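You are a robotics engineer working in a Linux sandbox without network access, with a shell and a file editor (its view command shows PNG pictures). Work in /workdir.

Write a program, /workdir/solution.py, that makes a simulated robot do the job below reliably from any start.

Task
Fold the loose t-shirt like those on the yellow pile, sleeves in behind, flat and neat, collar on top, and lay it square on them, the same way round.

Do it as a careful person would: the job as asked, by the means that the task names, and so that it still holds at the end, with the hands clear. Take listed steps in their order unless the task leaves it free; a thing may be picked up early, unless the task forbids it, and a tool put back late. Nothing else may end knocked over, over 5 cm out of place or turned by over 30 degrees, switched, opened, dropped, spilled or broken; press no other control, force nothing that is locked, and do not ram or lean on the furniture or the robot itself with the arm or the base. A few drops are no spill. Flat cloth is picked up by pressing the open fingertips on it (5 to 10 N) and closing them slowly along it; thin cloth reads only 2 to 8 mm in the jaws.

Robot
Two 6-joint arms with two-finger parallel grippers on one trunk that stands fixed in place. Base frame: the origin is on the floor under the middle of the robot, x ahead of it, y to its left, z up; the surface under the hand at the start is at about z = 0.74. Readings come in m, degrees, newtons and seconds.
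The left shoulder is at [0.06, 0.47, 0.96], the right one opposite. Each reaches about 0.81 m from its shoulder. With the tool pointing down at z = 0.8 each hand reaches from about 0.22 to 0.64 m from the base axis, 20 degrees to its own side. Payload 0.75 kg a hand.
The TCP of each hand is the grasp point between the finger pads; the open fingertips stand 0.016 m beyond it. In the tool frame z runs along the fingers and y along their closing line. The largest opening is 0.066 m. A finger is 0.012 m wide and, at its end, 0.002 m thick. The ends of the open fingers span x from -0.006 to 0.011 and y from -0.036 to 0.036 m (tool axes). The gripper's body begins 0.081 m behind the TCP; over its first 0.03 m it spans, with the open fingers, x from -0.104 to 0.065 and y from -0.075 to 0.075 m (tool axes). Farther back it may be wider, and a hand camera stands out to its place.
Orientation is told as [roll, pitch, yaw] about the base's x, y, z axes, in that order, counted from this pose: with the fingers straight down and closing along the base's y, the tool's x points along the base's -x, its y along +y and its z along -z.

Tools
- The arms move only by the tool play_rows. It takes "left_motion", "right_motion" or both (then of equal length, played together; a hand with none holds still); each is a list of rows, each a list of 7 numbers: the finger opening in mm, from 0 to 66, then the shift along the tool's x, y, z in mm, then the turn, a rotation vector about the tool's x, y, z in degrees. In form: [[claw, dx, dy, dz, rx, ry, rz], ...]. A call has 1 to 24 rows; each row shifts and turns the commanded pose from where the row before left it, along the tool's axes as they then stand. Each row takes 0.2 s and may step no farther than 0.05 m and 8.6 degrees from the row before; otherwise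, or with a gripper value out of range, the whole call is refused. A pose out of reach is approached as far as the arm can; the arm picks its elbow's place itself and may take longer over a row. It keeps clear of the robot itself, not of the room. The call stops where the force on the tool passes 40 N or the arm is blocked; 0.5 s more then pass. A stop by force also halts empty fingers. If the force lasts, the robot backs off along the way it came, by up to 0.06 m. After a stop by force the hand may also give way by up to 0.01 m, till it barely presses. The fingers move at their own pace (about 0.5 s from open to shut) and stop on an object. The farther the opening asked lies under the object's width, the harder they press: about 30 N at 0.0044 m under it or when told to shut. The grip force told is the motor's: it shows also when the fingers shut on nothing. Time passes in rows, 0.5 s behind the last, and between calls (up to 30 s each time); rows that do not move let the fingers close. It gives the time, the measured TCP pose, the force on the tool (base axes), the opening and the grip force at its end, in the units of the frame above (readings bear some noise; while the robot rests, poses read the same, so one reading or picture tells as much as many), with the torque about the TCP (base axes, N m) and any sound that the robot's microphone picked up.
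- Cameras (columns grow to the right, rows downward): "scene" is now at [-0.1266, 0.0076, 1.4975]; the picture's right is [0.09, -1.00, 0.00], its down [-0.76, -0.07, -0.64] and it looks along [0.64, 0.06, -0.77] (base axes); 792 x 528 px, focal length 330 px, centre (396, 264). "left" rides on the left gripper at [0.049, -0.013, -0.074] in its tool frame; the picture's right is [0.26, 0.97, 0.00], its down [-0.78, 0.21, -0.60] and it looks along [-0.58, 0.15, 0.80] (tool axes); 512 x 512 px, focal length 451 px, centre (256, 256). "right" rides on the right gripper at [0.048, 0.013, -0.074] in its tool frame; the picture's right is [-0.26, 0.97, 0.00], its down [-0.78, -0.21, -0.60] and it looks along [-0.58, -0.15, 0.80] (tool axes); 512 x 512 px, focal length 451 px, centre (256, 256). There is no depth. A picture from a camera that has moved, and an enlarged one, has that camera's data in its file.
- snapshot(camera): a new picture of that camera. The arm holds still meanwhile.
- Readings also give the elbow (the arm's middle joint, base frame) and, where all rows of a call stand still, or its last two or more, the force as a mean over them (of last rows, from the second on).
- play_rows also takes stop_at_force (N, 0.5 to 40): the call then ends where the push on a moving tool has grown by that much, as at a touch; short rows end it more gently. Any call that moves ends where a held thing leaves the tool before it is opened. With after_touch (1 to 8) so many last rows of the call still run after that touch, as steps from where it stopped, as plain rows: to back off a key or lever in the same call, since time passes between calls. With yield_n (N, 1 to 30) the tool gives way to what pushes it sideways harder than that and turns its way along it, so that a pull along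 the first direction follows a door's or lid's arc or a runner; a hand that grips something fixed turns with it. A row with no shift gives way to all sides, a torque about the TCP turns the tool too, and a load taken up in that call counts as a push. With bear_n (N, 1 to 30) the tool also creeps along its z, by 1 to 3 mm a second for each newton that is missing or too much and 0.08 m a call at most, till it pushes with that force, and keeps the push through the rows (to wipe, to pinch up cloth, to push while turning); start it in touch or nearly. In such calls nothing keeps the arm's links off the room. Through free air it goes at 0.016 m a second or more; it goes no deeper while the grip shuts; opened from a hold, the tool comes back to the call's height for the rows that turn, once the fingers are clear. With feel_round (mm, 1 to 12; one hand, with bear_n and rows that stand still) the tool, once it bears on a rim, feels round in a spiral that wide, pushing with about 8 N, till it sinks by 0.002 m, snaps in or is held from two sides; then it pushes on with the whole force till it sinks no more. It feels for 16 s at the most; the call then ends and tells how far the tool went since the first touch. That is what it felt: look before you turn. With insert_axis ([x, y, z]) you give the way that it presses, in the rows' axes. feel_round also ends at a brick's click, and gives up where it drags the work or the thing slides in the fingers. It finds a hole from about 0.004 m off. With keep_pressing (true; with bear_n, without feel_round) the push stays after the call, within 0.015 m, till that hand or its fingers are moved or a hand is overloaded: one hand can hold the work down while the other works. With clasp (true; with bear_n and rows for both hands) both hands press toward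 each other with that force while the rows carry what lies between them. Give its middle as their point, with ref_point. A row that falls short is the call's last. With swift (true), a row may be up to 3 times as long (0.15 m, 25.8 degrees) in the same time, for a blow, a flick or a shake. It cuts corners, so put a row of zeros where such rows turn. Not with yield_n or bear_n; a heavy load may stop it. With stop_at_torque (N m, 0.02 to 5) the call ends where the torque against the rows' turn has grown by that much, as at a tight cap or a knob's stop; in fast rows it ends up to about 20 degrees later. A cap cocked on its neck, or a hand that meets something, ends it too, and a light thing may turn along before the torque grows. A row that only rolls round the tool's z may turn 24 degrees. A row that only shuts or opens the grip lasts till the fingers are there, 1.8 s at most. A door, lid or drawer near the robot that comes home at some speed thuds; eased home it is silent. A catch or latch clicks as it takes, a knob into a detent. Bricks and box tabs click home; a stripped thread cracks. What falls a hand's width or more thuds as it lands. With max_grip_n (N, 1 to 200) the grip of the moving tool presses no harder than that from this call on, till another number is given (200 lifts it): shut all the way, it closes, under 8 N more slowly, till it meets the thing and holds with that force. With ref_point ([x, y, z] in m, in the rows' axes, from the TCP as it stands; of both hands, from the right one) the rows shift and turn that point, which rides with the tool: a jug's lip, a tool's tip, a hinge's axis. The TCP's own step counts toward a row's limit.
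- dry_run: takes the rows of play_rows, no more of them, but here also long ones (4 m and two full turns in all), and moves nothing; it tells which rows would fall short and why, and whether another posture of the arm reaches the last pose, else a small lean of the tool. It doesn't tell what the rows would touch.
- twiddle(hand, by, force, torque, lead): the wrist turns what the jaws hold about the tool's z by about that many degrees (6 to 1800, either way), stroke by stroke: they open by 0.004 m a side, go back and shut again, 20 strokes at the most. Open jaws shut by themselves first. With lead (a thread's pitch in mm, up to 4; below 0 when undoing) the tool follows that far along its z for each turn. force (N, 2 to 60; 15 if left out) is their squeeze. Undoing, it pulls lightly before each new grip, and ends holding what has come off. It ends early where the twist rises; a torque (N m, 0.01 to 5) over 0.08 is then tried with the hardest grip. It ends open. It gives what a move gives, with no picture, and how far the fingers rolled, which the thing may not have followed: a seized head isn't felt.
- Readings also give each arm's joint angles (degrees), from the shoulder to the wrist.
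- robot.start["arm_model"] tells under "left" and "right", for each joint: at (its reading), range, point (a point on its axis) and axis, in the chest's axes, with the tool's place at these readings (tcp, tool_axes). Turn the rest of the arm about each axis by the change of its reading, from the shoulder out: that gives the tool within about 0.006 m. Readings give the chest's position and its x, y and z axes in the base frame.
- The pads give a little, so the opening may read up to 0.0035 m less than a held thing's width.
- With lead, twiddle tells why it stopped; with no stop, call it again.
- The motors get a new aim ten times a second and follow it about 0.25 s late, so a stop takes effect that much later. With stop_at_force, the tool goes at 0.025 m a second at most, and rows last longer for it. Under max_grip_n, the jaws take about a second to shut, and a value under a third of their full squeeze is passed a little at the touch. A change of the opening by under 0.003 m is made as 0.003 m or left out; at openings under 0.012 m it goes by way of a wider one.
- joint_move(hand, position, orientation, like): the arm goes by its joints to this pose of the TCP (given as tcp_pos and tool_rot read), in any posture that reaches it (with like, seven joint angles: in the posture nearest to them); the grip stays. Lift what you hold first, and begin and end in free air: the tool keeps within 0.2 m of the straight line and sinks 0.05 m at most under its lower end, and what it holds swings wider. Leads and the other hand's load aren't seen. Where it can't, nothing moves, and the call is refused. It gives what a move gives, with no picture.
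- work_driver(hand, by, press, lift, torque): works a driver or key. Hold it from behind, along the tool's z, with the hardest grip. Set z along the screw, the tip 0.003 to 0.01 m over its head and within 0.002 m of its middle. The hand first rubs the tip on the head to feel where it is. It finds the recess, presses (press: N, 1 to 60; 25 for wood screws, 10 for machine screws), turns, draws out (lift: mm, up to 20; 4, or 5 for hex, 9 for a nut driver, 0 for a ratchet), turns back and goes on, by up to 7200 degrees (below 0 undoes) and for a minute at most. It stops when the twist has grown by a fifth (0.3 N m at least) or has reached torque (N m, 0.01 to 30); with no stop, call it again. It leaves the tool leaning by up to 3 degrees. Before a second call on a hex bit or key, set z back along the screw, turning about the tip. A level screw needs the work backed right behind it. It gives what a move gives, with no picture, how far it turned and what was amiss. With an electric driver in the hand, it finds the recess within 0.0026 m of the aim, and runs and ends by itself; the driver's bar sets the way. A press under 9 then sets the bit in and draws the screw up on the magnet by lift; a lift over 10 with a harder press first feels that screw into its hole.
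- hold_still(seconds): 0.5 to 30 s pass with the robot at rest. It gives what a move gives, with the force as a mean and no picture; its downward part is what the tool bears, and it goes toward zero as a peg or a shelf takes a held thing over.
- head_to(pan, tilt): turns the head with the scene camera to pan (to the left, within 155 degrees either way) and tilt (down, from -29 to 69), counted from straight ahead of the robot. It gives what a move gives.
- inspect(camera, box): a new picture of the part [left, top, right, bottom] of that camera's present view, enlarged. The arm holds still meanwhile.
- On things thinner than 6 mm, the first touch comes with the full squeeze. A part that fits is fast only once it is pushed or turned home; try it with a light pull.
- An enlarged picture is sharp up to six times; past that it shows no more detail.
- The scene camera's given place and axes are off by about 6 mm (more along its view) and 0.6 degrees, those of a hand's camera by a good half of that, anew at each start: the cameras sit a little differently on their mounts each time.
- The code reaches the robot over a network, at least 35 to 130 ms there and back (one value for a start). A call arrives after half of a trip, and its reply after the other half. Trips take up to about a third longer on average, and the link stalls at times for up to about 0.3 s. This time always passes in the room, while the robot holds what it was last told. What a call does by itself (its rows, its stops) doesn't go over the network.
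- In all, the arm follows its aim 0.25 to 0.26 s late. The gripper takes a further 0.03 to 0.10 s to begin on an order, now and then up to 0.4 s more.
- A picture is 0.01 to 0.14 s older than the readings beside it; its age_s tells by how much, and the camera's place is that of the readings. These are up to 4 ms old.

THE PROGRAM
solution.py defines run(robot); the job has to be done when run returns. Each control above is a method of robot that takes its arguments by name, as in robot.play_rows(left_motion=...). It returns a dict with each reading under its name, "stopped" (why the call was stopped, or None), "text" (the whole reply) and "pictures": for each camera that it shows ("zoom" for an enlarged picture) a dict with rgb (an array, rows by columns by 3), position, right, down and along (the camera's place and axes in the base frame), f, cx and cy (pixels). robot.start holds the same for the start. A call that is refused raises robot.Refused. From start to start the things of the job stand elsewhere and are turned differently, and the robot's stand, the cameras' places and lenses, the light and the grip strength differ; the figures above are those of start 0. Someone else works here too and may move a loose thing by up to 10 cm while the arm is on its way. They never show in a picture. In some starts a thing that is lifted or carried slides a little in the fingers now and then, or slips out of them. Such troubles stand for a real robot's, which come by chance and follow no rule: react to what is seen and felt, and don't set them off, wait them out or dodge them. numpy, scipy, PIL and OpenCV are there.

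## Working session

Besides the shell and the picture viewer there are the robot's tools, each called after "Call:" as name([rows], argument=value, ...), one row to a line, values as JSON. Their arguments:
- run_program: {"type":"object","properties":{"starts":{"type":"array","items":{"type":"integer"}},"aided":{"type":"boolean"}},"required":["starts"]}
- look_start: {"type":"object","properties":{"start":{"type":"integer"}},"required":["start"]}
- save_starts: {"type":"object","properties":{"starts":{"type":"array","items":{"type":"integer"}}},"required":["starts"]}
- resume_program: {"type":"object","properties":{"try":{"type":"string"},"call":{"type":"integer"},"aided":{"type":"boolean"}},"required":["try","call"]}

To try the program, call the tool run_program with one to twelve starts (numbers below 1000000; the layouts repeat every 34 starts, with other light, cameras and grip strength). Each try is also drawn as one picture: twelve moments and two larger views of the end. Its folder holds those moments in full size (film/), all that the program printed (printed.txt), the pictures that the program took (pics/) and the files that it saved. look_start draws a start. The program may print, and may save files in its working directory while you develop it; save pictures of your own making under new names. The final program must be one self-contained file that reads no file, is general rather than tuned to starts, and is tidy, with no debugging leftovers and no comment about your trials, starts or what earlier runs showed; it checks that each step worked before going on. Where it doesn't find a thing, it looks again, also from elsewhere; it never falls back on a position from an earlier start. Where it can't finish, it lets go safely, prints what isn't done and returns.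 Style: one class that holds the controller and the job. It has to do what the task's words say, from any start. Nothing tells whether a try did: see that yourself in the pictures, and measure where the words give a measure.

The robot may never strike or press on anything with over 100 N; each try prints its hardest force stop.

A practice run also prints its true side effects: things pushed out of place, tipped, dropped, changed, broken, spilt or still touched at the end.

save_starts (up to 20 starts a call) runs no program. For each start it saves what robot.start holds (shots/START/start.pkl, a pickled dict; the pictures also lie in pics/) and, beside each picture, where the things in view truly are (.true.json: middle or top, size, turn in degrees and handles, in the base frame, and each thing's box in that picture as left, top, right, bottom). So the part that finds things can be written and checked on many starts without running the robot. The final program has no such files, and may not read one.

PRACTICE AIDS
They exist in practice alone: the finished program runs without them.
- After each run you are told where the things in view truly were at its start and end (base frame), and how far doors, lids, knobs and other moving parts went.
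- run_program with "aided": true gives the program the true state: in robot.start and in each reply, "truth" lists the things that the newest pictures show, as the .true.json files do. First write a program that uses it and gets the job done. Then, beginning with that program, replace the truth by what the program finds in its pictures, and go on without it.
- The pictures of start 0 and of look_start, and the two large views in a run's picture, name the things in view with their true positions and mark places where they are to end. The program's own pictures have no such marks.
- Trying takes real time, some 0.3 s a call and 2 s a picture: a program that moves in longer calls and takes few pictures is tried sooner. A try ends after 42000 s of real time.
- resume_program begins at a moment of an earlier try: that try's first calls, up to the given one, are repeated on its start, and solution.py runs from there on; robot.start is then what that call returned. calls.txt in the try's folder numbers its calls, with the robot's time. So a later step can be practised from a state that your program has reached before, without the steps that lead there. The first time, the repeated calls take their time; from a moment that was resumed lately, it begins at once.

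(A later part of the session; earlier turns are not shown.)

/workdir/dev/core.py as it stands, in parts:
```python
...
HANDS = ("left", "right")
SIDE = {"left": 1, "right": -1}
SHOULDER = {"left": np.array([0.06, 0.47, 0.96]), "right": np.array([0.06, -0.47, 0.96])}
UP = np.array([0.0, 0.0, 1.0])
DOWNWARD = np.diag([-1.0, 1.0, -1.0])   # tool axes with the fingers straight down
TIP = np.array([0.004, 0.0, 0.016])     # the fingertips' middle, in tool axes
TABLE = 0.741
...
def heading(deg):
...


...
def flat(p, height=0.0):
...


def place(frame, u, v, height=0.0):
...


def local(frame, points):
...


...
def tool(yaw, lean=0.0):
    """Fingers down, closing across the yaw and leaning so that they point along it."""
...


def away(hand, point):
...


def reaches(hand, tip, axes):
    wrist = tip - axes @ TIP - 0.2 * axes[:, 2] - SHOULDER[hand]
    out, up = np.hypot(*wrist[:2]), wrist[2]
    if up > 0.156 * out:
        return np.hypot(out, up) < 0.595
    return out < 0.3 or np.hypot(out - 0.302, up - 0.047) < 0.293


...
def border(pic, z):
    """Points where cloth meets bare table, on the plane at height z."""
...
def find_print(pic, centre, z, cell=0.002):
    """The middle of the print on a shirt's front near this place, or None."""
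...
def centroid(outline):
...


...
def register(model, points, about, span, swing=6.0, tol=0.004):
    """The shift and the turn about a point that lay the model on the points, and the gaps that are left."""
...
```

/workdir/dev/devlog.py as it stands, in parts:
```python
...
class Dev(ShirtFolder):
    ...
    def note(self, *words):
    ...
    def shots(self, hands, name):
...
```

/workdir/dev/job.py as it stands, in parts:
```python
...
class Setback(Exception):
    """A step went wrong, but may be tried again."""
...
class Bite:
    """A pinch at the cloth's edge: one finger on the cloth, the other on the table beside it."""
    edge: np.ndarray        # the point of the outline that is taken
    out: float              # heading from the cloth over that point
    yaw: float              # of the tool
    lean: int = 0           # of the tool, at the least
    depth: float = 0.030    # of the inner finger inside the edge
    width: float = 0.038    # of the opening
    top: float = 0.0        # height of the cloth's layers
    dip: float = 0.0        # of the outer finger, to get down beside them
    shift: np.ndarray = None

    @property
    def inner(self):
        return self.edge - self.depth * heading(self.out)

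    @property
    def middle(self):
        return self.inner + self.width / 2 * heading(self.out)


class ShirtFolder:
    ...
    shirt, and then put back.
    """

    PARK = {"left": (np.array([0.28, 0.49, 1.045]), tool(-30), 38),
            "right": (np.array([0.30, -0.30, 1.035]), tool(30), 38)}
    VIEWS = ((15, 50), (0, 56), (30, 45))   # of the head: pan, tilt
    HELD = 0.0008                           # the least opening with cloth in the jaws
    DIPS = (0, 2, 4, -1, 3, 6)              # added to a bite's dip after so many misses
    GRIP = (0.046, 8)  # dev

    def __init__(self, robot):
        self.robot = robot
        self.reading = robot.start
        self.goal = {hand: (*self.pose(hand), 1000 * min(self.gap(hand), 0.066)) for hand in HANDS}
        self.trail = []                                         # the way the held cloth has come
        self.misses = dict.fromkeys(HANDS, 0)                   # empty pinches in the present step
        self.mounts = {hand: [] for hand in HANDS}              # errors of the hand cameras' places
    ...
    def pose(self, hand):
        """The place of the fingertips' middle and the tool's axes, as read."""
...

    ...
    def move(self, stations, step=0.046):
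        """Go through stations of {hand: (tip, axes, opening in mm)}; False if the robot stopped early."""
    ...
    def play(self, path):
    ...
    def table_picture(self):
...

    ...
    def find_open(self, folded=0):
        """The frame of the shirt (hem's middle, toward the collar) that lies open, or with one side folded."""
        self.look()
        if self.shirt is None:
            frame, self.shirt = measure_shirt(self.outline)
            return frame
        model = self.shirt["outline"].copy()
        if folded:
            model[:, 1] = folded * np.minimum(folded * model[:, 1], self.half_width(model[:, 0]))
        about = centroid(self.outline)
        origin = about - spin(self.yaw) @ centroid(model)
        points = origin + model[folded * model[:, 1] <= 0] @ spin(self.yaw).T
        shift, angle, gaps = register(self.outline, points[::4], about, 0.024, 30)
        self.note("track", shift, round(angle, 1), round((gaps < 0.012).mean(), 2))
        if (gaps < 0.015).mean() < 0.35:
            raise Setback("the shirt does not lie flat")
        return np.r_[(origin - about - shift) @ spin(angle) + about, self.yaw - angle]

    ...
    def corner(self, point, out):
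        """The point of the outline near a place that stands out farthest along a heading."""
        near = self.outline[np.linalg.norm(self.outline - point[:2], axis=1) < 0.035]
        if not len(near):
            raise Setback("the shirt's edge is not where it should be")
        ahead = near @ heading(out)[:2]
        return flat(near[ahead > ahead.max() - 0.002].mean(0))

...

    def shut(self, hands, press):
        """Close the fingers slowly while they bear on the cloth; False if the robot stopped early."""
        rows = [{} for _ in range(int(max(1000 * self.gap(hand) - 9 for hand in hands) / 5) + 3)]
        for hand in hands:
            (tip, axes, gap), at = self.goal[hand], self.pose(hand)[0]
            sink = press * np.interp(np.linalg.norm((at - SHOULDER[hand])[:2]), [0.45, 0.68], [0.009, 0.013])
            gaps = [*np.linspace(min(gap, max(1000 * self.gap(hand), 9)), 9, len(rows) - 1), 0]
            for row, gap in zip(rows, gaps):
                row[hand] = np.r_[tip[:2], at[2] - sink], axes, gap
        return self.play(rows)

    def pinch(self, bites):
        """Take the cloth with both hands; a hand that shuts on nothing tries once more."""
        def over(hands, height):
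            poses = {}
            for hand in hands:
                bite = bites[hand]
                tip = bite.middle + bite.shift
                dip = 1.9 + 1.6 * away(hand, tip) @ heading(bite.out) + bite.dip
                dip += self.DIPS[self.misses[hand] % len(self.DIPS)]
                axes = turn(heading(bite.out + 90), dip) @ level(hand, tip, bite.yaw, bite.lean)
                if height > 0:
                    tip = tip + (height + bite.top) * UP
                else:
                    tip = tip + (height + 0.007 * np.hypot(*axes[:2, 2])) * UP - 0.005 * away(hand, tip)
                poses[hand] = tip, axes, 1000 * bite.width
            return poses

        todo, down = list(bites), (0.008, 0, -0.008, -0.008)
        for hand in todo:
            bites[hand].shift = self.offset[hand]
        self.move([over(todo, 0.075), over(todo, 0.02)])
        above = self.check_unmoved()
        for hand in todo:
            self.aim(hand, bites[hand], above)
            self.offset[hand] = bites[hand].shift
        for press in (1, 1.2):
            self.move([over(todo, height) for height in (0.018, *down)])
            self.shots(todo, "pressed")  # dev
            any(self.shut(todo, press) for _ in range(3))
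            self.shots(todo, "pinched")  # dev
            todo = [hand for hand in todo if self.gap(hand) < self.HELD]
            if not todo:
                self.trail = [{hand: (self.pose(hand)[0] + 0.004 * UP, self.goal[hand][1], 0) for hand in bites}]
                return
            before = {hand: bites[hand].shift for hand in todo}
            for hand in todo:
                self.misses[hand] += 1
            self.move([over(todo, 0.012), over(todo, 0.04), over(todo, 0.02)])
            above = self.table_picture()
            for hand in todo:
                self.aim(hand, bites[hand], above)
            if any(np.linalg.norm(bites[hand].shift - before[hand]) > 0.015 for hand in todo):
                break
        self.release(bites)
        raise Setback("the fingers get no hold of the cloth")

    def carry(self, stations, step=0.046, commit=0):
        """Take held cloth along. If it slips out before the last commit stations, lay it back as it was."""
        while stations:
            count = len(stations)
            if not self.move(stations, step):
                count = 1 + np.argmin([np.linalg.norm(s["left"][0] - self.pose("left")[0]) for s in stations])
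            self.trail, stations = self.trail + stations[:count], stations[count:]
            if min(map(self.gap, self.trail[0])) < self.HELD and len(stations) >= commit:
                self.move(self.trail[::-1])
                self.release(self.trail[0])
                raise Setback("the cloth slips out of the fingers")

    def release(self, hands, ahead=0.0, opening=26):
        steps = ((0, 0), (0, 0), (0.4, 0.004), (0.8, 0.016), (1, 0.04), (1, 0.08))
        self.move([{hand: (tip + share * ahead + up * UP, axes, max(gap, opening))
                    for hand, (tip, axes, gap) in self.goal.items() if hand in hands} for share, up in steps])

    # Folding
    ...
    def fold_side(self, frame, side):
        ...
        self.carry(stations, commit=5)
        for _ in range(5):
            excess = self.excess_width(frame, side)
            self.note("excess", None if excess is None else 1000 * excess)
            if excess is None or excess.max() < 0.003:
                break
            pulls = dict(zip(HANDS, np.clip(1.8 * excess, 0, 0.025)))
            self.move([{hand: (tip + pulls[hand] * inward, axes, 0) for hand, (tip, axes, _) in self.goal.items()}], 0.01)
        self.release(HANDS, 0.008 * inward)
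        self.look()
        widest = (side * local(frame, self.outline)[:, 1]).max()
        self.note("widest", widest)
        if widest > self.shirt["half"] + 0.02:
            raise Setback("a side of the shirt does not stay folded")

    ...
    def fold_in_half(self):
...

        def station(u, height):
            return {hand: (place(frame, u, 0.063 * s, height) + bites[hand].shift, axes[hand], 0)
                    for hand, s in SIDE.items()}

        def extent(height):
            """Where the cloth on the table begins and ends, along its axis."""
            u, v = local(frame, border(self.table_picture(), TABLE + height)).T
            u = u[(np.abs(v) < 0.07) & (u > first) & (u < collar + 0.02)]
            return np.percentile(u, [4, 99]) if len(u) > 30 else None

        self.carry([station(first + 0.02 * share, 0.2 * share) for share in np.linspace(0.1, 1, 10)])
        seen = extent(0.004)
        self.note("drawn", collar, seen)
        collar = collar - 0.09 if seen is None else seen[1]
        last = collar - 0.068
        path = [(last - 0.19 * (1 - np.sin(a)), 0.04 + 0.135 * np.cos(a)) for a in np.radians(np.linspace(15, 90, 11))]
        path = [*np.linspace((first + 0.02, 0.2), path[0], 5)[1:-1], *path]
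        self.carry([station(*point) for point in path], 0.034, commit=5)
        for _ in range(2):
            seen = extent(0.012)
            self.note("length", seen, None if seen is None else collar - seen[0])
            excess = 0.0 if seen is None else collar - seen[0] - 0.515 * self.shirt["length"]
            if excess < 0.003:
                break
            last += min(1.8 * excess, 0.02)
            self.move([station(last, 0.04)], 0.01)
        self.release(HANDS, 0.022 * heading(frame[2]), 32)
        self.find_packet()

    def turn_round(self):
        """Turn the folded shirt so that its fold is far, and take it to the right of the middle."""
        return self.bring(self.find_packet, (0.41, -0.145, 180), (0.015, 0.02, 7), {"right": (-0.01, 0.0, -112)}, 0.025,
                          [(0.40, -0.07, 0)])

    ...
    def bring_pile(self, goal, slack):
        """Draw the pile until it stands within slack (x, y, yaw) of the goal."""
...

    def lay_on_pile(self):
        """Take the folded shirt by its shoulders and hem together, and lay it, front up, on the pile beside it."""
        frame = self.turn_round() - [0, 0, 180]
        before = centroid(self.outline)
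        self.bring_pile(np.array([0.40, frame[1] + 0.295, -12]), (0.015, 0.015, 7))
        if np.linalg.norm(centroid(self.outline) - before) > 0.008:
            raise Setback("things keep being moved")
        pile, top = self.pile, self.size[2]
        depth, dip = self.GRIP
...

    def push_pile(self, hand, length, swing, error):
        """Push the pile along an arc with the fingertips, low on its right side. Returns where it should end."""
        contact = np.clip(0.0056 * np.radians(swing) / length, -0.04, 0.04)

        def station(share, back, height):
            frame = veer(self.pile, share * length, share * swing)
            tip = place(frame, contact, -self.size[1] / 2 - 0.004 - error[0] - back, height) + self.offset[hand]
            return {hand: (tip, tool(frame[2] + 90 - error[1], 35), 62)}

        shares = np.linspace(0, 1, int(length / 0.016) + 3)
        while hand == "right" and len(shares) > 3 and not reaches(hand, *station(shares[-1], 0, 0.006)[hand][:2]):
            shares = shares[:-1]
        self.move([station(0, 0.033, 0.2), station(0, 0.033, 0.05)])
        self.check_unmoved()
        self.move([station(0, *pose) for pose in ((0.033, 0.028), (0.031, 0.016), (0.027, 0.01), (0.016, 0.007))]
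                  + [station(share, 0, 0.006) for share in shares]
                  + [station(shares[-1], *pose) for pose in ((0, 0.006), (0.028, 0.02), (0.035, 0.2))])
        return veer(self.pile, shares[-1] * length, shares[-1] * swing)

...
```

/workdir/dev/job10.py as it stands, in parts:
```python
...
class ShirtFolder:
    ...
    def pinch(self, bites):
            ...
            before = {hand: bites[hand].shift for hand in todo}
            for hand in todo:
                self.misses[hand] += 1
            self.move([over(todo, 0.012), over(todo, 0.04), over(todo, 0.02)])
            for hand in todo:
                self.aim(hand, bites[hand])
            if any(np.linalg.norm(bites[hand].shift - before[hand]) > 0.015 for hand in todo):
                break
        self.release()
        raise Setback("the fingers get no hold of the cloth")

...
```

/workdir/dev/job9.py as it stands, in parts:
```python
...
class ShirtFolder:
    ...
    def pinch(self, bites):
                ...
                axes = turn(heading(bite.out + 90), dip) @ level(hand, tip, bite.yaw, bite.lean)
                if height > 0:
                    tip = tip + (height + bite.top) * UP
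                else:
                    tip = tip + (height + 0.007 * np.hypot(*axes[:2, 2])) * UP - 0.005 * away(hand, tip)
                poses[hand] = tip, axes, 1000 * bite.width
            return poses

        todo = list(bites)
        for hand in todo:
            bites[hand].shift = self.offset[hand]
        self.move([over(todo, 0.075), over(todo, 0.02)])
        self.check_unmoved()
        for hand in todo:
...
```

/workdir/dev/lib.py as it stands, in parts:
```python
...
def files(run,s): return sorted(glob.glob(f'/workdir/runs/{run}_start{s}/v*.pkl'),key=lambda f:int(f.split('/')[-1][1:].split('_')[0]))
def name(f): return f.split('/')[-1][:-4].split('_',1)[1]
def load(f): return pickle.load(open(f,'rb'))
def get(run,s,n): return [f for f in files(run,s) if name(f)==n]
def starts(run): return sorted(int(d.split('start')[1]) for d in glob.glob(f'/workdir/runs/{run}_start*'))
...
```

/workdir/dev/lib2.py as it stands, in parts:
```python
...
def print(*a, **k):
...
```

```bash
cd /workdir/dev; cat > t32.py <<'E'
from lib import *; from core import *
np.set_printoptions(precision=0,suppress=True,linewidth=250)
run=sys.argv[1]
for s in map(int,sys.argv[2].split(',')):
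    tf=None
    for f in files(run,s):
        if name(f) not in ('Llook','Lheld','Llast','Plook'): continue
        d=load(f); t=[t for t in d['truth'] if 'loose' in t['name']]
        P=sorted([p for p in d['truth'] if p['name']=='folded t-shirt'],key=lambda p:-p['centre'][2])
        if P: tf=np.r_[P[0]['centre'][:2],(P[0]['yaw']+45)%90-45]
        if not t or tf is None: continue
        t=t[0]; C=np.array(t['corners']); 
        print(s,f.split('/')[-1][:-4],'pile',1000*tf[:2],tf[2],round(1000*P[0]['centre'][2]) if P else None,'c',*np.c_[1000*local(tf,C),1000*(C[:,2]-TABLE)],'neck',1000*local(tf,np.array(t['neck'])),'top',round(1000*(t['top_z']-TABLE)))
print(t)
E
python3 t32.py 014 1,14,2 | sed 's/\. */ /g; s/  */ /g'; python3 rows.py 014 520 1,14,2 Lheld:0@0.4,0.18,0.82,0.17 Llast@0.4,0.18,0.82,0.17 Plook:0@0.4,0.18,0.82,0.17
```

```text
1 v42_Llook pile [481 433 ] 4 0 792 c [ -95 -330 17 ] [-104 -508 17 ] [ 102 -523 6 ] [ 112 -343 5 ] neck [ 115 -434 ] top 42
1 v44_Llook pile [481 433 ] 4 0 792 c [-225 -637 4 ] [ -18 -663 18 ] [ 2 -488 16 ] [-200 -457 6 ] neck [-221 -545 ] top 38
1 v46_Llook pile [391 180 ] -10 0 792 c [ -20 -408 4 ] [ 187 -383 18 ] [ 165 -209 16 ] [ -39 -227 6 ] neck [ -37 -317 ] top 38
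1 v59_Lheld pile [391 180 ] -10 0 792 c [-123 -86 67 ] [ 41 -94 69 ] [47 73 87 ] [-93 89 85 ] neck [ 26 -16 ] top 116
1 v60_Lheld pile [391 180 ] -10 0 792 c [-107 -84 71 ] [ 68 -91 85 ] [79 72 79 ] [-81 91 80 ] neck [ 57 -15 ] top 110
1 v61_Lheld pile [392 180 ] -10 0 792 c [-87 -81 71 ] [ 90 -92 85 ] [100 70 80 ] [-58 93 81 ] neck [ 78 -17 ] top 110
1 v62_Llast pile [392 180 ] -10 0 792 c [-86 -81 71 ] [ 91 -93 85 ] [101 71 80 ] [-57 94 81 ] neck [ 79 -18 ] top 110
1 v63_Plook pile [392 180 ] -10 0 792 c [-86 -81 70 ] [ 116 -100 60 ] [139 64 54 ] [-58 93 81 ] neck [114 -20 ] top 101
1 v65_Plook pile [416 244 ] -19 0 792 c [-86 -81 70 ] [ 117 -100 59 ] [139 63 54 ] [-58 93 81 ] neck [115 -22 ] top 101
1 v67_Plook pile [458 336 ] -25 0 792 c [-85 -83 69 ] [118 -99 59 ] [137 65 54 ] [-60 92 81 ] neck [115 -19 ] top 101
1 v69_Plook pile [475 423 ] 1 0 792 c [-85 -83 70 ] [ 117 -100 59 ] [138 65 54 ] [-58 93 81 ] neck [116 -20 ] top 100
1 v71_Plook pile [474 438 ] 4 0 792 c [-85 -82 70 ] [ 117 -100 59 ] [140 63 54 ] [-58 93 81 ] neck [116 -21 ] top 100
14 v44_Llook pile [424 467 ] 2 0 792 c [ -24 -380 14 ] [ -28 -557 8 ] [ 174 -575 7 ] [ 185 -394 3 ] neck [ 187 -486 ] top 52
14 v46_Llook pile [424 467 ] 2 0 792 c [-152 -652 4 ] [ 56 -685 16 ] [ 77 -513 9 ] [-123 -473 6 ] neck [-145 -560 ] top 45
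14 v48_Llook pile [424 467 ] 2 0 792 c [-128 -526 6 ] [-133 -708 4 ] [ 78 -711 16 ] [ 74 -538 10 ] neck [-139 -617 ] top 44
14 v50_Llook pile [424 467 ] 2 0 None c [-128 -526 6 ] [-133 -708 4 ] [ 78 -711 16 ] [ 74 -538 10 ] neck [-139 -617 ] top 44
14 v63_Lheld pile [399 142 ] -9 0 792 c [-134 -75 71 ] [ 43 -80 83 ] [40 90 81 ] [-105 98 67 ] neck [15 9 ] top 113
14 v64_Lheld pile [399 142 ] -9 0 792 c [-105 -85 73 ] [ 72 -98 86 ] [74 71 77 ] [-83 96 73 ] neck [48 -8 ] top 114
14 v65_Lheld pile [399 142 ] -9 0 792 c [-93 -92 72 ] [ 88 -107 96 ] [90 63 76 ] [-68 90 76 ] neck [ 66 -18 ] top 110
14 v66_Llast pile [399 142 ] -9 0 792 c [-91 -92 72 ] [ 95 -102 86 ] [91 62 76 ] [-66 90 76 ] neck [ 68 -19 ] top 109
14 v67_Plook pile [399 142 ] -9 0 None c [-93 -92 68 ] [ 103 -115 60 ] [122 42 69 ] [-68 89 76 ] neck [100 -18 ] top 101
14 v69_Plook pile [416 222 ] -12 0 792 c [-93 -91 67 ] [ 102 -115 56 ] [122 40 68 ] [-67 90 76 ] neck [100 -19 ] top 101
14 v71_Plook pile [433 321 ] -4 0 792 c [-94 -91 67 ] [ 101 -115 56 ] [123 40 68 ] [-66 91 76 ] neck [101 -19 ] top 100
14 v73_Plook pile [427 392 ] 13 0 792 c [-66 90 76 ] [-94 -91 67 ] [ 102 -116 55 ] [123 39 68 ] neck [100 -20 ] top 100
14 v75_Plook pile [418 480 ] 0 0 792 c [-93 -92 66 ] [ 103 -114 55 ] [122 42 68 ] [-68 90 76 ] neck [100 -18 ] top 100
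2 v42_Llook pile [478 440 ] 1 0 792 c [ -75 -356 17 ] [ -73 -532 9 ] [ 129 -535 8 ] [ 130 -355 3 ] neck [ 136 -446 ] top 44
2 v44_Llook pile [478 440 ] 1 0 792 c [-192 -637 3 ] [ 12 -658 19 ] [ 30 -486 11 ] [-170 -457 8 ] neck [-189 -545 ] top 42
2 v46_Llook pile [478 440 ] 1 0 792 c [-173 -497 8 ] [-176 -677 3 ] [ 28 -678 19 ] [ 29 -504 11 ] neck [-182 -586 ] top 41
2 v48_Llook pile [406 145 ] -9 0 792 c [ -59 -217 8 ] [ -31 -395 3 ] [ 170 -360 19 ] [ 141 -188 11 ] neck [ -53 -306 ] top 41
2 v56_Lheld pile [406 145 ] -9 0 792 c [ -58 -216 6 ] [ -31 -395 2 ] [ 170 -359 19 ] [ 139 -187 11 ] neck [ -53 -306 ] top 33
2 v60_Lheld pile [406 145 ] -9 0 792 c [ -58 -216 5 ] [ -31 -395 2 ] [ 170 -359 19 ] [ 139 -187 11 ] neck [ -53 -306 ] top 33
2 v62_Llook pile [406 145 ] -9 0 None c [ -57 -217 8 ] [ -31 -395 3 ] [ 170 -359 19 ] [ 140 -187 10 ] neck [ -52 -305 ] top 33
2 v70_Lheld pile [406 145 ] -9 0 792 c [ -57 -217 8 ] [ -31 -395 3 ] [ 170 -359 19 ] [ 140 -187 10 ] neck [ -52 -305 ] top 33
2 v77_Lheld pile [406 145 ] -9 0 792 c [ -57 -217 8 ] [ -31 -395 3 ] [ 170 -359 19 ] [ 140 -187 10 ] neck [ -52 -305 ] top 33
2 v80_Llook pile [406 145 ] -9 0 None c [ -57 -217 8 ] [ -31 -395 3 ] [ 170 -359 19 ] [ 140 -187 10 ] neck [ -52 -305 ] top 33
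2 v88_Lheld pile [406 145 ] -9 0 792 c [ -50 -211 2 ] [ -33 -391 4 ] [ 168 -359 8 ] [ 138 -186 11 ] neck [ -52 -300 ] top 33
2 v92_Lheld pile [406 145 ] -9 0 792 c [ -50 -211 2 ] [ -33 -391 4 ] [ 168 -359 8 ] [ 138 -186 11 ] neck [ -52 -300 ] top 33
2 v94_Llook pile [406 145 ] -9 0 None c [ -56 -214 3 ] [ -33 -392 4 ] [ 168 -359 8 ] [ 138 -186 10 ] neck [ -52 -301 ] top 33
2 v107_Lheld pile [406 145 ] -9 0 792 c [-117 -85 70 ] [ 43 -81 102 ] [29 94 91 ] [-99 78 64 ] neck [30 23 ] top 132
2 v108_Lheld pile [406 145 ] -9 0 792 c [-90 -95 71 ] [ 73 -99 100 ] [98 41 80 ] [-77 71 75 ] neck [62 7 ] top 132
2 v109_Lheld pile [406 145 ] -9 0 792 c [ -84 -100 70 ] [ 81 -109 93 ] [106 31 79 ] [-77 64 67 ] neck [70 -3 ] top 127
2 v110_Llast pile [406 145 ] -9 0 792 c [ -83 -102 69 ] [ 83 -111 92 ] [109 29 79 ] [-76 62 68 ] neck [73 -5 ] top 127
2 v111_Plook pile [406 145 ] -9 0 None c [ -84 -102 68 ] [ 110 -110 38 ] [80 69 82 ] [-77 62 67 ] neck [84 -5 ] top 117
2 v113_Plook pile [432 228 ] -19 0 792 c [ -83 -106 59 ] [ 113 -113 42 ] [84 67 81 ] [-82 55 71 ] neck [ 89 -11 ] top 110
2 v115_Plook pile [473 364 ] -11 0 792 c [ -85 -108 45 ] [ 113 -117 27 ] [112 39 70 ] [-80 41 90 ] neck [ 93 -40 ] top 106
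2 v117_Plook pile [484 457 ] 3 0 792 c [-79 42 89 ] [ -85 -108 45 ] [ 113 -118 26 ] [112 39 70 ] neck [ 93 -40 ] top 106
{'name': 'loose t-shirt', 'centre': [0 493, 0 418, 0 814], 'corners': [[0 403, 0 495, 0 83], [0 405, 0 345, 0 786], [0 603, 0 345, 0 767], [0 594, 0 502, 0 811]], 'top_z': 0 847, 'own_corners': [[0 549, 0 45, 0 819], [0 608, 0 372, 0 8], [0 529, 0 454, 0 823], [0 516, 0 438, 0 807]], 'lies_open': 0 23, 'neck': [0 579, 0 422, 0 809]}
```

View /workdir/view/a.png

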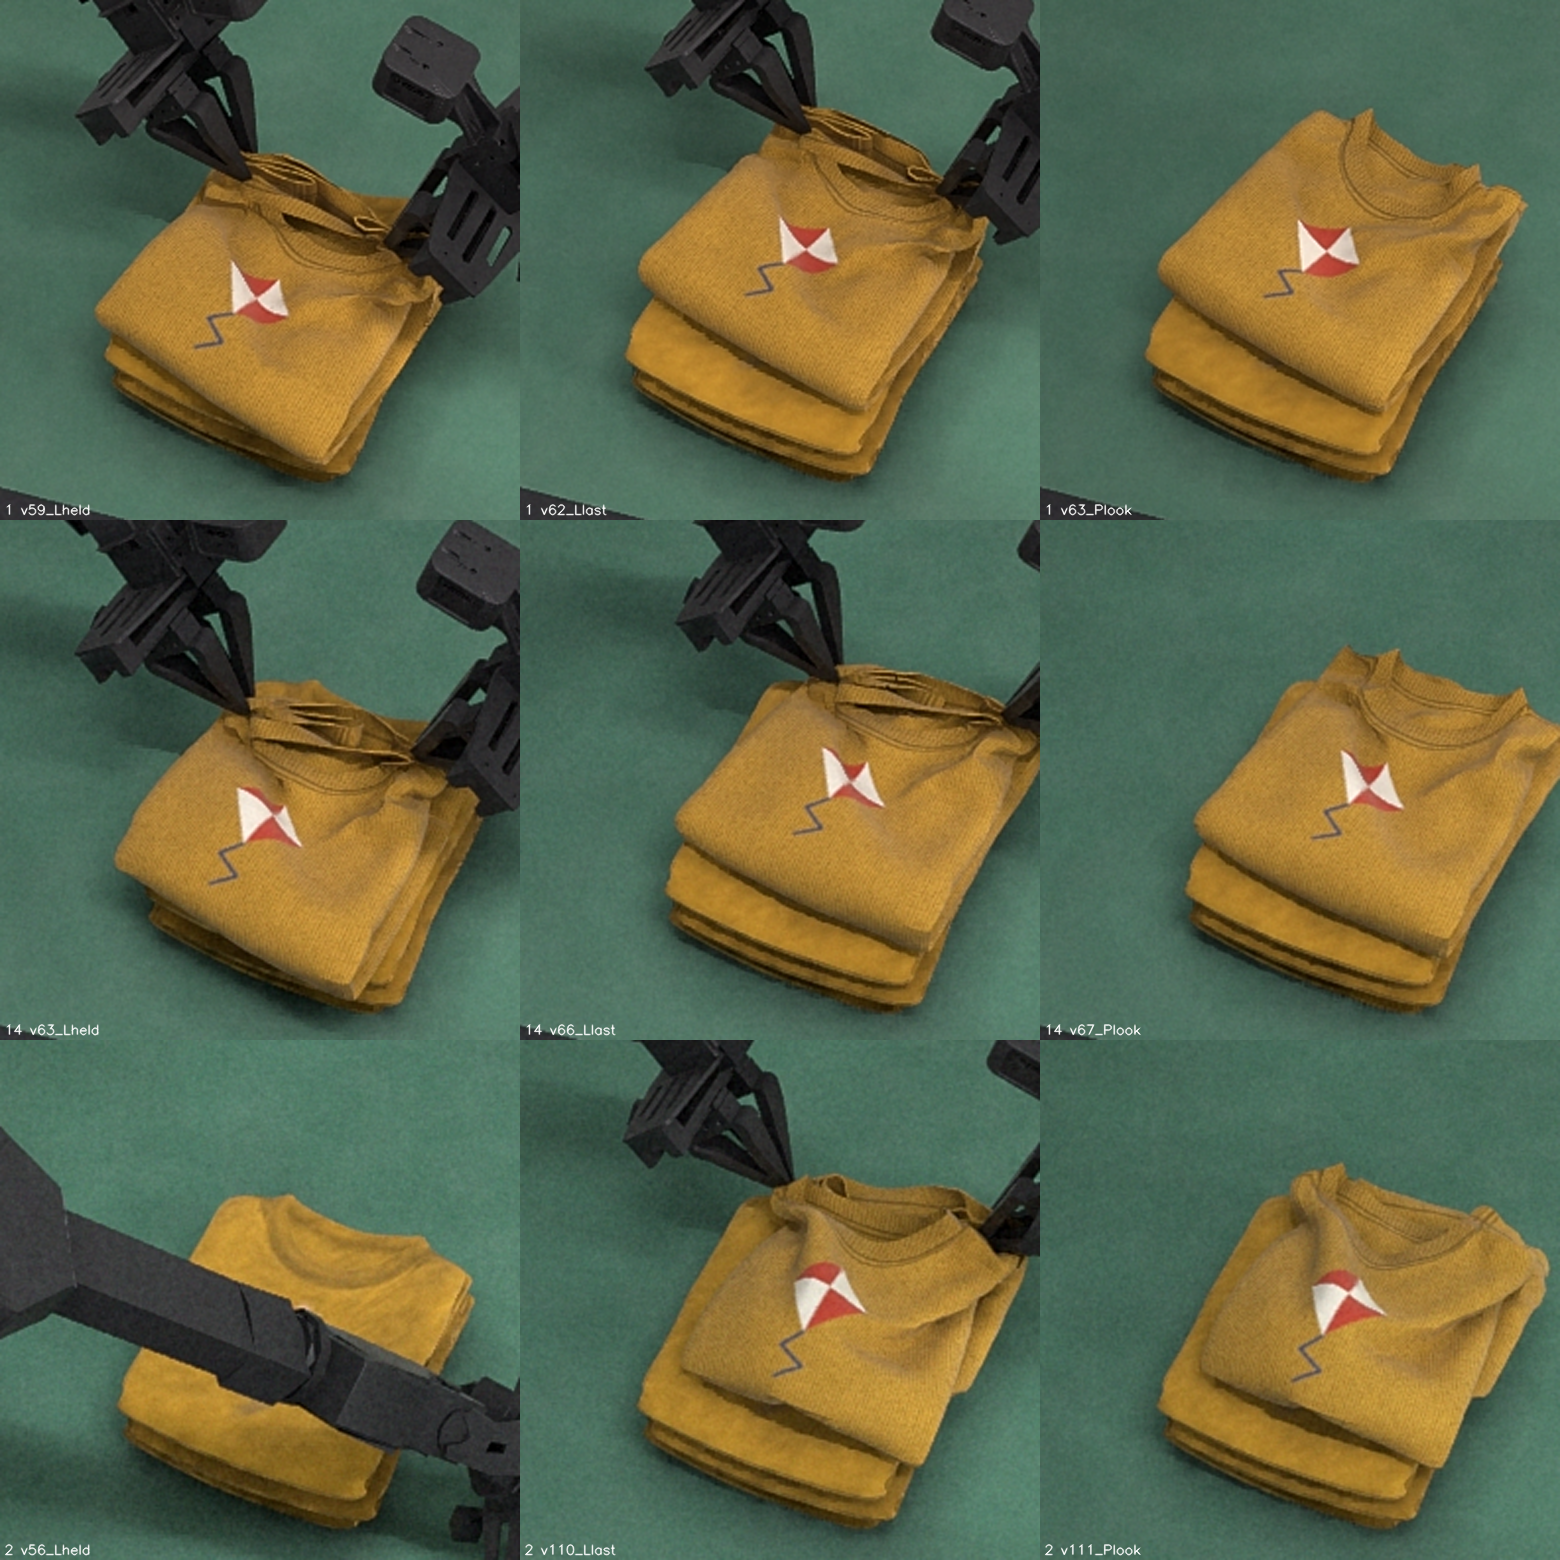

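```bash
cd /workdir/dev; cat > t33.py <<'E'
from lib import *; from core import *
run=sys.argv[1]
for st in 'ABHL':
  for h in HANDS:
    o=[]
    for s in starts(run):
        P=get(run,s,f'{st}pressed_{h}'); Q=get(run,s,f'{st}pinched_{h}')
        if not P: continue
        r=load(P[0])['read']; q=load(Q[0])['read']
        ax=Rotation.from_euler("xyz",r[h+"_tool_rot"],degrees=True).as_matrix()@DOWNWARD; t=r[h+'_tcp_pos']+ax@TIP
        o.append(f"{1000*(t[2]-TABLE):.0f}/{r[h+'_wrist_force'][2]:.0f}/{q[h+'_wrist_force'][2]:.0f}/{1000*q[h+'_finger_gap']:.1f}{'*'*(len(P)-1)}")
    print(st,h[0],'r=%.2f'%np.linalg.norm((t-SHOULDER[h])[:2]),*o)
E
python3 t33.py 014; grep -c "stopped in row" ../runs/014_start*/log.txt; grep -h "step \|stopped in row" ../runs/014_start{0,3,8,12}/log.txt | cut -c1-200
```

```text
A l r=0.39 -0/4/9/2.4 1/7/11/2.5 1/8/13/2.5 1/12/12/2.3 -0/10/12/2.3 0/4/11/2.5 0/8/14/2.4 -1/5/10/2.4 -0/10/13/2.6 1/8/12/2.6 2/10/12/2.4
A r r=0.45 1/8/10/2.4 1/8/12/2.5 -1/4/8/2.7 1/7/8/3.5 3/8/10/3.2 0/2/10/2.9 0/4/9/3.0 1/8/9/2.7 -1/5/10/2.4 1/3/7/3.0 1/3/5/2.6
B l r=0.63 0/2/9/2.4 4/12/8/2.5 1/5/10/2.5 4/4/7/2.3 1/1/10/2.3 2/12/9/2.3 1/4/8/2.2 2/8/11/2.4 5/12/10/2.4 7/14/10/2.2 9/11/11/2.6
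B r r=0.54 2/6/8/2.4 0/6/9/2.5 -1/4/8/2.5 1/6/13/2.6 4/9/9/2.1 1/2/7/2.7 0/8/10/2.4 2/6/10/2.4 -0/3/10/2.4 0/2/8/2.4 1/2/9/2.4
H l r=0.47 5/5/8/4.9 6/3/6/3.4 7/9/5/3.0 8/8/6/3.5 6/11/8/2.6 3/2/6/2.9 7/13/10/0.0* 4/6/7/4.1 8/13/10/7.2 8/4/8/4.5 6/5/9/3.6
H r r=0.47 9/12/9/3.5 6/8/8/3.6 4/4/5/3.7 5/7/8/2.9 10/19/10/3.4 6/8/7/3.6 5/6/6/6.7* 9/12/9/3.8 6/10/10/2.9 5/2/2/3.5 5/3/4/2.9
L l r=0.60 4/3/5/4.2 9/15/10/7.6 11/1/1/2.0**** 8/4/8/8.1 5/2/7/3.6 4/2/4/1.5 6/7/5/2.4 14/1/0/2.2 9/11/8/6.0 11/6/8/4.6 17/6/-0/0.0*****
L r r=0.39 11/20/14/3.2 10/24/11/7.6 16/3/-3/0.0****** 7/19/12/7.2 12/11/12/2.3 9/32/10/2.1 9/28/12/7.8 17/4/-0/0.8 10/20/12/8.9 8/4/2/1.9 21/3/-3/0.0*****
../runs/014_start0/log.txt:1
../runs/014_start1/log.txt:1
../runs/014_start12/log.txt:0
../runs/014_start14/log.txt:1
../runs/014_start16/log.txt:0
../runs/014_start19/log.txt:0
../runs/014_start2/log.txt:0
../runs/014_start3/log.txt:0
../runs/014_start4/log.txt:3
../runs/014_start5/log.txt:0
../runs/014_start8/log.txt:1
../runs/014_start9/log.txt:1
#### step fold_first_side
#### step fold_second_side
#### step fold_in_half
#### step lay_on_pile
  #115 n=10 l:[ 0.31  -0.091  0.744] e=[ 2 -5 11] F=[-1  0  3] g=9.1 r:[ 0.32  -0.203  0.755] e=[10  8 12] F=[0 1 4] g=12.3 ['stopped in row 9 (right hand): the held thing left the tool; the commanded
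#### step put_pile_back
#### step fold_first_side
#### step fold_second_side
#### step fold_in_half
#### step lay_on_pile
#### step put_pile_back
#### step fold_first_side
#### step fold_second_side
#### step fold_in_half
#### step lay_on_pile
  #111 n=10 l:[ 0.317 -0.082  0.744] e=[ 4 -3 11] F=[ 0 -1  4] g=41.8 r:[ 0.322 -0.201  0.75 ] e=[4 5 9] F=[-1  0  3] g=47.1 ['stopped in row 2 (right hand): the force on the tool passed its limit at 
#### step put_pile_back
#### step fold_first_side
#### step fold_second_side
#### step fold_in_half
#### step lay_on_pile
#### step put_pile_back
```

```bash
cd /workdir/dev; cp job.py job14.py; cp core.py core14.py; python3 - <<'E'
import re
c=open('core.py').read()
c=c.replace('''def reaches(hand, tip, axes):''','''def give(hand, point):
    """How far a hand is sent beyond what it touches to press on it lightly; a stretched arm is softer."""
    return np.interp(np.linalg.norm(flat(point) - flat(SHOULDER[hand])), [0.38, 0.68], [0.007, 0.013])


def reaches(hand, tip, axes):''')
open('core.py','w').write(c)

j=open('job.py').read()
def rep(a,b):
    global j
    assert j.count(a)==1,(j.count(a),a)
    j=j.replace(a,b)
rep('''    shift: np.ndarray = None
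''','''    scoop: float = 0.0      # 0 if both fingers close, 1 if the inner one stays where it is
    shift: np.ndarray = None
''')
rep("GRIP = (0.046, 8)  # dev","GRIP = (0.040, 0.028, 34, 3.5, 0.7)  # dev")
rep("register(self.outline, points[::4], about, 0.024, 30)","register(self.outline, points[::4], about, 0.024, 30, 0.0075)")
rep("axis=1) < 0.035]","axis=1) < 0.045]")
# shut
a=j.index("    def shut(self"); b=j.index("    def pinch(self")
j=j[:a]+'''    def shut(self, bites, press):
        """Close the fingers slowly while they bear on the cloth; False if the robot stopped early."""
        rows = [{} for _ in range(int(max(1000 * self.gap(hand) - 9 for hand in bites) / 5) + 3)]
        for hand, bite in bites.items():
            (tip, axes, gap), at = self.goal[hand], self.pose(hand)[0]
            tip = np.r_[tip[:2], at[2] - press * give(hand, at)]
            gaps = [*np.linspace(min(gap, max(1000 * self.gap(hand), 9)), 9, len(rows) - 1), 0]
            for row, gap, closed in zip(rows, gaps, gaps[0] - np.maximum(gaps, 9)):
                row[hand] = tip - bite.scoop * closed / 2000 * heading(bite.out), axes, gap
        return self.play(rows)

'''+j[b:]
rep('''                    tip = tip + (height + 0.007 * np.hypot(*axes[:2, 2])) * UP - 0.005 * away(hand, tip)
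''','''                    sink = height * give(hand, tip) + 0.007 * np.hypot(*axes[:2, 2])
                    tip = tip + sink * UP - 0.005 * away(hand, tip)
''')
rep("todo, down = list(bites), (0.008, 0, -0.008, -0.008)","todo = list(bites)")
rep("for height in (0.018, *down)])","for height in (0.018, 0.008, 0, -0.85, -0.85)])")
rep("any(self.shut(todo, press) for _ in range(3))","any(self.shut({hand: bites[hand] for hand in todo}, press) for _ in range(3))")
rep('''                self.move(self.trail[::-1])
                self.release(self.trail[0])
                raise Setback("the cloth slips out of the fingers")

    def release(self, hands, ahead=0.0, opening=26):
        steps = ((0, 0), (0, 0), (0.4, 0.004), (0.8, 0.016), (1, 0.04), (1, 0.08))
        self.move([{hand: (tip + share * ahead + up * UP, axes, max(gap, opening))
                    for hand, (tip, axes, gap) in self.goal.items() if hand in hands} for share, up in steps])
''','''                self.lay_back("the cloth slips out of the fingers")

    def lay_back(self, reason):
        self.move(self.trail[::-1], 0.03)
        self.release()
        raise Setback(reason)

    def release(self, wipe=0.0, ways=(0, 0), opening=26):
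        """Open the hands and lift them; on the way they can wipe the pinched edge flat along these headings."""
        steps = ((0, 0), (0, 0), (0.4, 0.004), (0.8, 0.016), (1, 0.04), (1, 0.08))
        self.move([{hand: (tip + share * wipe * heading(way) + up * UP, axes, max(gap, opening))
                    for (hand, (tip, axes, gap)), way in zip(self.goal.items(), ways)} for share, up in steps])
''')
rep("        self.release(bites)\n","        self.release()\n")
rep("self.release(HANDS, 0.008 * inward)","self.release(0.008, [yaw - 90 * side] * 2)")
rep("self.release(HANDS, 0.022 * heading(frame[2]), 32)","self.release(0.022, [frame[2]] * 2, 32)")
# hem fold
rep('''        def station(u, height):
            return {hand: (place(frame, u, 0.063 * s, height) + bites[hand].shift, axes[hand], 0)
                    for hand, s in SIDE.items()}

        def extent(height):
            """Where the cloth on the table begins and ends, along its axis."""
            u, v = local(frame, border(self.table_picture(), TABLE + height)).T
            u = u[(np.abs(v) < 0.07) & (u > first) & (u < collar + 0.02)]
            return np.percentile(u, [4, 99]) if len(u) > 30 else None

        self.carry([station(first + 0.02 * share, 0.2 * share) for share in np.linspace(0.1, 1, 10)])
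        seen = extent(0.004)
        self.note("drawn", collar, seen)
        collar = collar - 0.09 if seen is None else seen[1]
        last = collar - 0.068
''','''        def station(u, height, aside=0.0):
            return {hand: (place(frame, u, 0.065 * s + aside, height) + bites[hand].shift, axes[hand], 0)
                    for hand, s in SIDE.items()}

        def extent(height):
            """Where the cloth on the table begins and ends along its axis, and how far off it the shoulders lie."""
            u, v = local(frame, border(self.table_picture(), TABLE + height)).T
            ends = u[(np.abs(v) < 0.07) & (u > first) & (u < collar + 0.02)]
            if len(ends) < 30:
                return None
            sides = [v[(np.abs(s * v - 0.09) < 0.04) & (np.abs(ends.max() - u - 0.07) < 0.035)] for s in (1, -1)]
            aside = np.mean([np.median(side) for side in sides]) if min(map(len, sides)) > 5 else 0.0
            return *np.percentile(ends, [4, 99]), aside

        self.carry([station(first + 0.02 * share, 0.2 * share) for share in np.linspace(0.1, 1, 10)])
        seen = extent(0.004)
        self.note("drawn", collar, seen)
        collar, aside = (collar - 0.09, 0.0) if seen is None else seen[1:]
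        last = collar - 0.07
''')
rep("self.carry([station(*point) for point in path], 0.034, commit=5)","self.carry([station(*point, aside) for point in path], 0.034, commit=5)")
rep("self.move([station(last, 0.04)], 0.01)","self.move([station(last, 0.04, aside)], 0.01)")
rep("(0.41, -0.145, 180), (0.015, 0.02, 7)","(0.435, -0.125, 180), (0.015, 0.02, 7)")
rep("[(0.40, -0.07, 0)]","[(0.42, -0.06, 0)]")
a=j.index("    def lay_on_pile(self"); b=j.index("    def push_pile(self")
j=j[:a]+'''    def take_packet(self, frame):
        """Pinch the corners of the open end, shoulders and hem together, and lift them a little."""
        du, dv, diag, dip, scoop = self.GRIP
        near, bites = local(frame, self.outline)[:, 0].min(), {}
        for hand, s in SIDE.items():
            corner = self.corner(place(frame, near + 0.025, 0.09 * s), frame[2] + 125 * s)
            u, v = local(frame, corner)
            self.note("corner", hand, round(1000 * (u - near)), round(1000 * v))
            out, depth = frame[2] + 180 - diag * s, np.hypot(du, dv)
            edge = place(frame, u + du, v - dv * s) + depth * heading(out)
            bites[hand] = Bite(edge, out, frame[2] - (90 + diag) * s, 37, depth, depth + 0.01, 0.016, dip, scoop)
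        self.pinch(bites)
        self.carry([{hand: (flat(tip, 0.11) + 0.02 * heading(frame[2]), axes, 0)
                     for hand, (tip, axes, _) in self.goal.items()}], 0.02)
        held = np.mean([self.pose(hand)[0] for hand in HANDS], 0)
        u, v = local(np.r_[held[:2], frame[2]], border(self.table_picture(), held[2])).T
        u = u[(np.abs(v) < 0.115) & (np.abs(u + 0.075) < 0.125)]
        self.shots(HANDS, "lifted")  # dev
        self.note("lift check", len(u), len(u) and round(1000 * np.percentile(u, 3)))
        if len(u) > 10 and np.percentile(u, 3) < -0.085:
            for hand in HANDS:
                self.misses[hand] += 1
            self.lay_back("the fingers get the hem without the shoulders")
        return bites

    def lay_on_pile(self):
        """Take the folded shirt by its open end, and lay it, front up, on the pile beside it."""
        frame = self.turn_round() - [0, 0, 180]
        before = centroid(self.outline)
        self.bring_pile(np.array([0.40, frame[1] + 0.295, -12]), (0.015, 0.015, 7))
        if np.linalg.norm(centroid(self.outline) - before) > 0.008:
            raise Setback("things keep being moved")
        pile, top = self.pile, self.size[2]
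        bites = self.take_packet(frame)
        held = [bite.middle - bite.scoop * (bite.width - 0.009) / 2 * heading(bite.out) for bite in bites.values()]
        grip, half = np.r_[np.mean(held, 0)[:2], frame[2]], np.linalg.norm(held[0] - held[1]) / 2

        def station(at, u, height, yaw=65):
            return {hand: (place(at, u, half * s, height) + bites[hand].shift, tool(at[2] - yaw * s, 41), 0)
                    for hand, s in SIDE.items()}

        self.carry([station(grip, 0.02, 0.2, 105), station(grip, 0.0, 0.27, 85)], 0.03)
        self.shot("hang")  # dev
        self.carry([station(pile, -0.135, 0.27), station(pile, -0.135, top + 0.15)], 0.03)
        self.shot("hang")  # dev
        u, low = 0.025, top + 0.03
        self.move([station(pile, *point) for point in (
            (-0.085, top + 0.13), (-0.038, top + 0.11), (0.0, top + 0.082), (0.018, top + 0.055), (u, low))], 0.018)
        for _ in range(3):
            mark = find_print(self.table_picture(), pile, TABLE + top + 0.03)
            short = 0.05 - u if mark is None else -0.021 - local(pile, mark)[0]
            self.note("short", None if mark is None else 1000 * local(pile, mark), "u", 1000 * u, 1000 * short)
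            u += np.clip(short, 0, 0.03)
            self.move([station(pile, u, low)], 0.008)
            if short < 0.008:
                break
        self.shot("last")  # dev
        self.release(0.03, [pile[2] + 25, pile[2] - 25], 40)
        self.stacked, self.size = True, self.size + [0.0, 0.0, 0.025]

'''+j[b:]
open('job.py','w').write(j)
E
grep -n "ahead\[fingers\]" core.py; sed -n '/def pinch/,/def carry/p' job.py
```

```text
342:    return ahead[fingers].max() if fingers.any() and not fingers[:, -1].any() else None
    def pinch(self, bites):
        """Take the cloth with both hands; a hand that shuts on nothing tries once more."""
        def over(hands, height):
            poses = {}
            for hand in hands:
                bite = bites[hand]
                tip = bite.middle + bite.shift
                dip = 1.9 + 1.6 * away(hand, tip) @ heading(bite.out) + bite.dip
                dip += self.DIPS[self.misses[hand] % len(self.DIPS)]
                axes = turn(heading(bite.out + 90), dip) @ level(hand, tip, bite.yaw, bite.lean)
                if height > 0:
                    tip = tip + (height + bite.top) * UP
                else:
                    sink = height * give(hand, tip) + 0.007 * np.hypot(*axes[:2, 2])
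                    tip = tip + sink * UP - 0.005 * away(hand, tip)
                poses[hand] = tip, axes, 1000 * bite.width
            return poses

        todo = list(bites)
        for hand in todo:
            bites[hand].shift = self.offset[hand]
        self.move([over(todo, 0.075), over(todo, 0.02)])
        above = self.check_unmoved()
        for hand in todo:
            self.aim(hand, bites[hand], above)
            self.offset[hand] = bites[hand].shift
        for press in (1, 1.2):
            self.move([over(todo, height) for height in (0.018, 0.008, 0, -0.85, -0.85)])
            self.shots(todo, "pressed")  # dev
            any(self.shut({hand: bites[hand] for hand in todo}, press) for _ in range(3))
            self.shots(todo, "pinched")  # dev
            todo = [hand for hand in todo if self.gap(hand) < self.HELD]
            if not todo:
                self.trail = [{hand: (self.pose(hand)[0] + 0.004 * UP, self.goal[hand][1], 0) for hand in bites}]
                return
            before = {hand: bites[hand].shift for hand in todo}
            for hand in todo:
                self.misses[hand] += 1
            self.move([over(todo, 0.012), over(todo, 0.04), over(todo, 0.02)])
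            above = self.table_picture()
            for hand in todo:
                self.aim(hand, bites[hand], above)
            if any(np.linalg.norm(bites[hand].shift - before[hand]) > 0.015 for hand in todo):
                break
        self.release()
        raise Setback("the fingers get no hold of the cloth")

    def carry(self, stations, step=0.046, commit=0):
```

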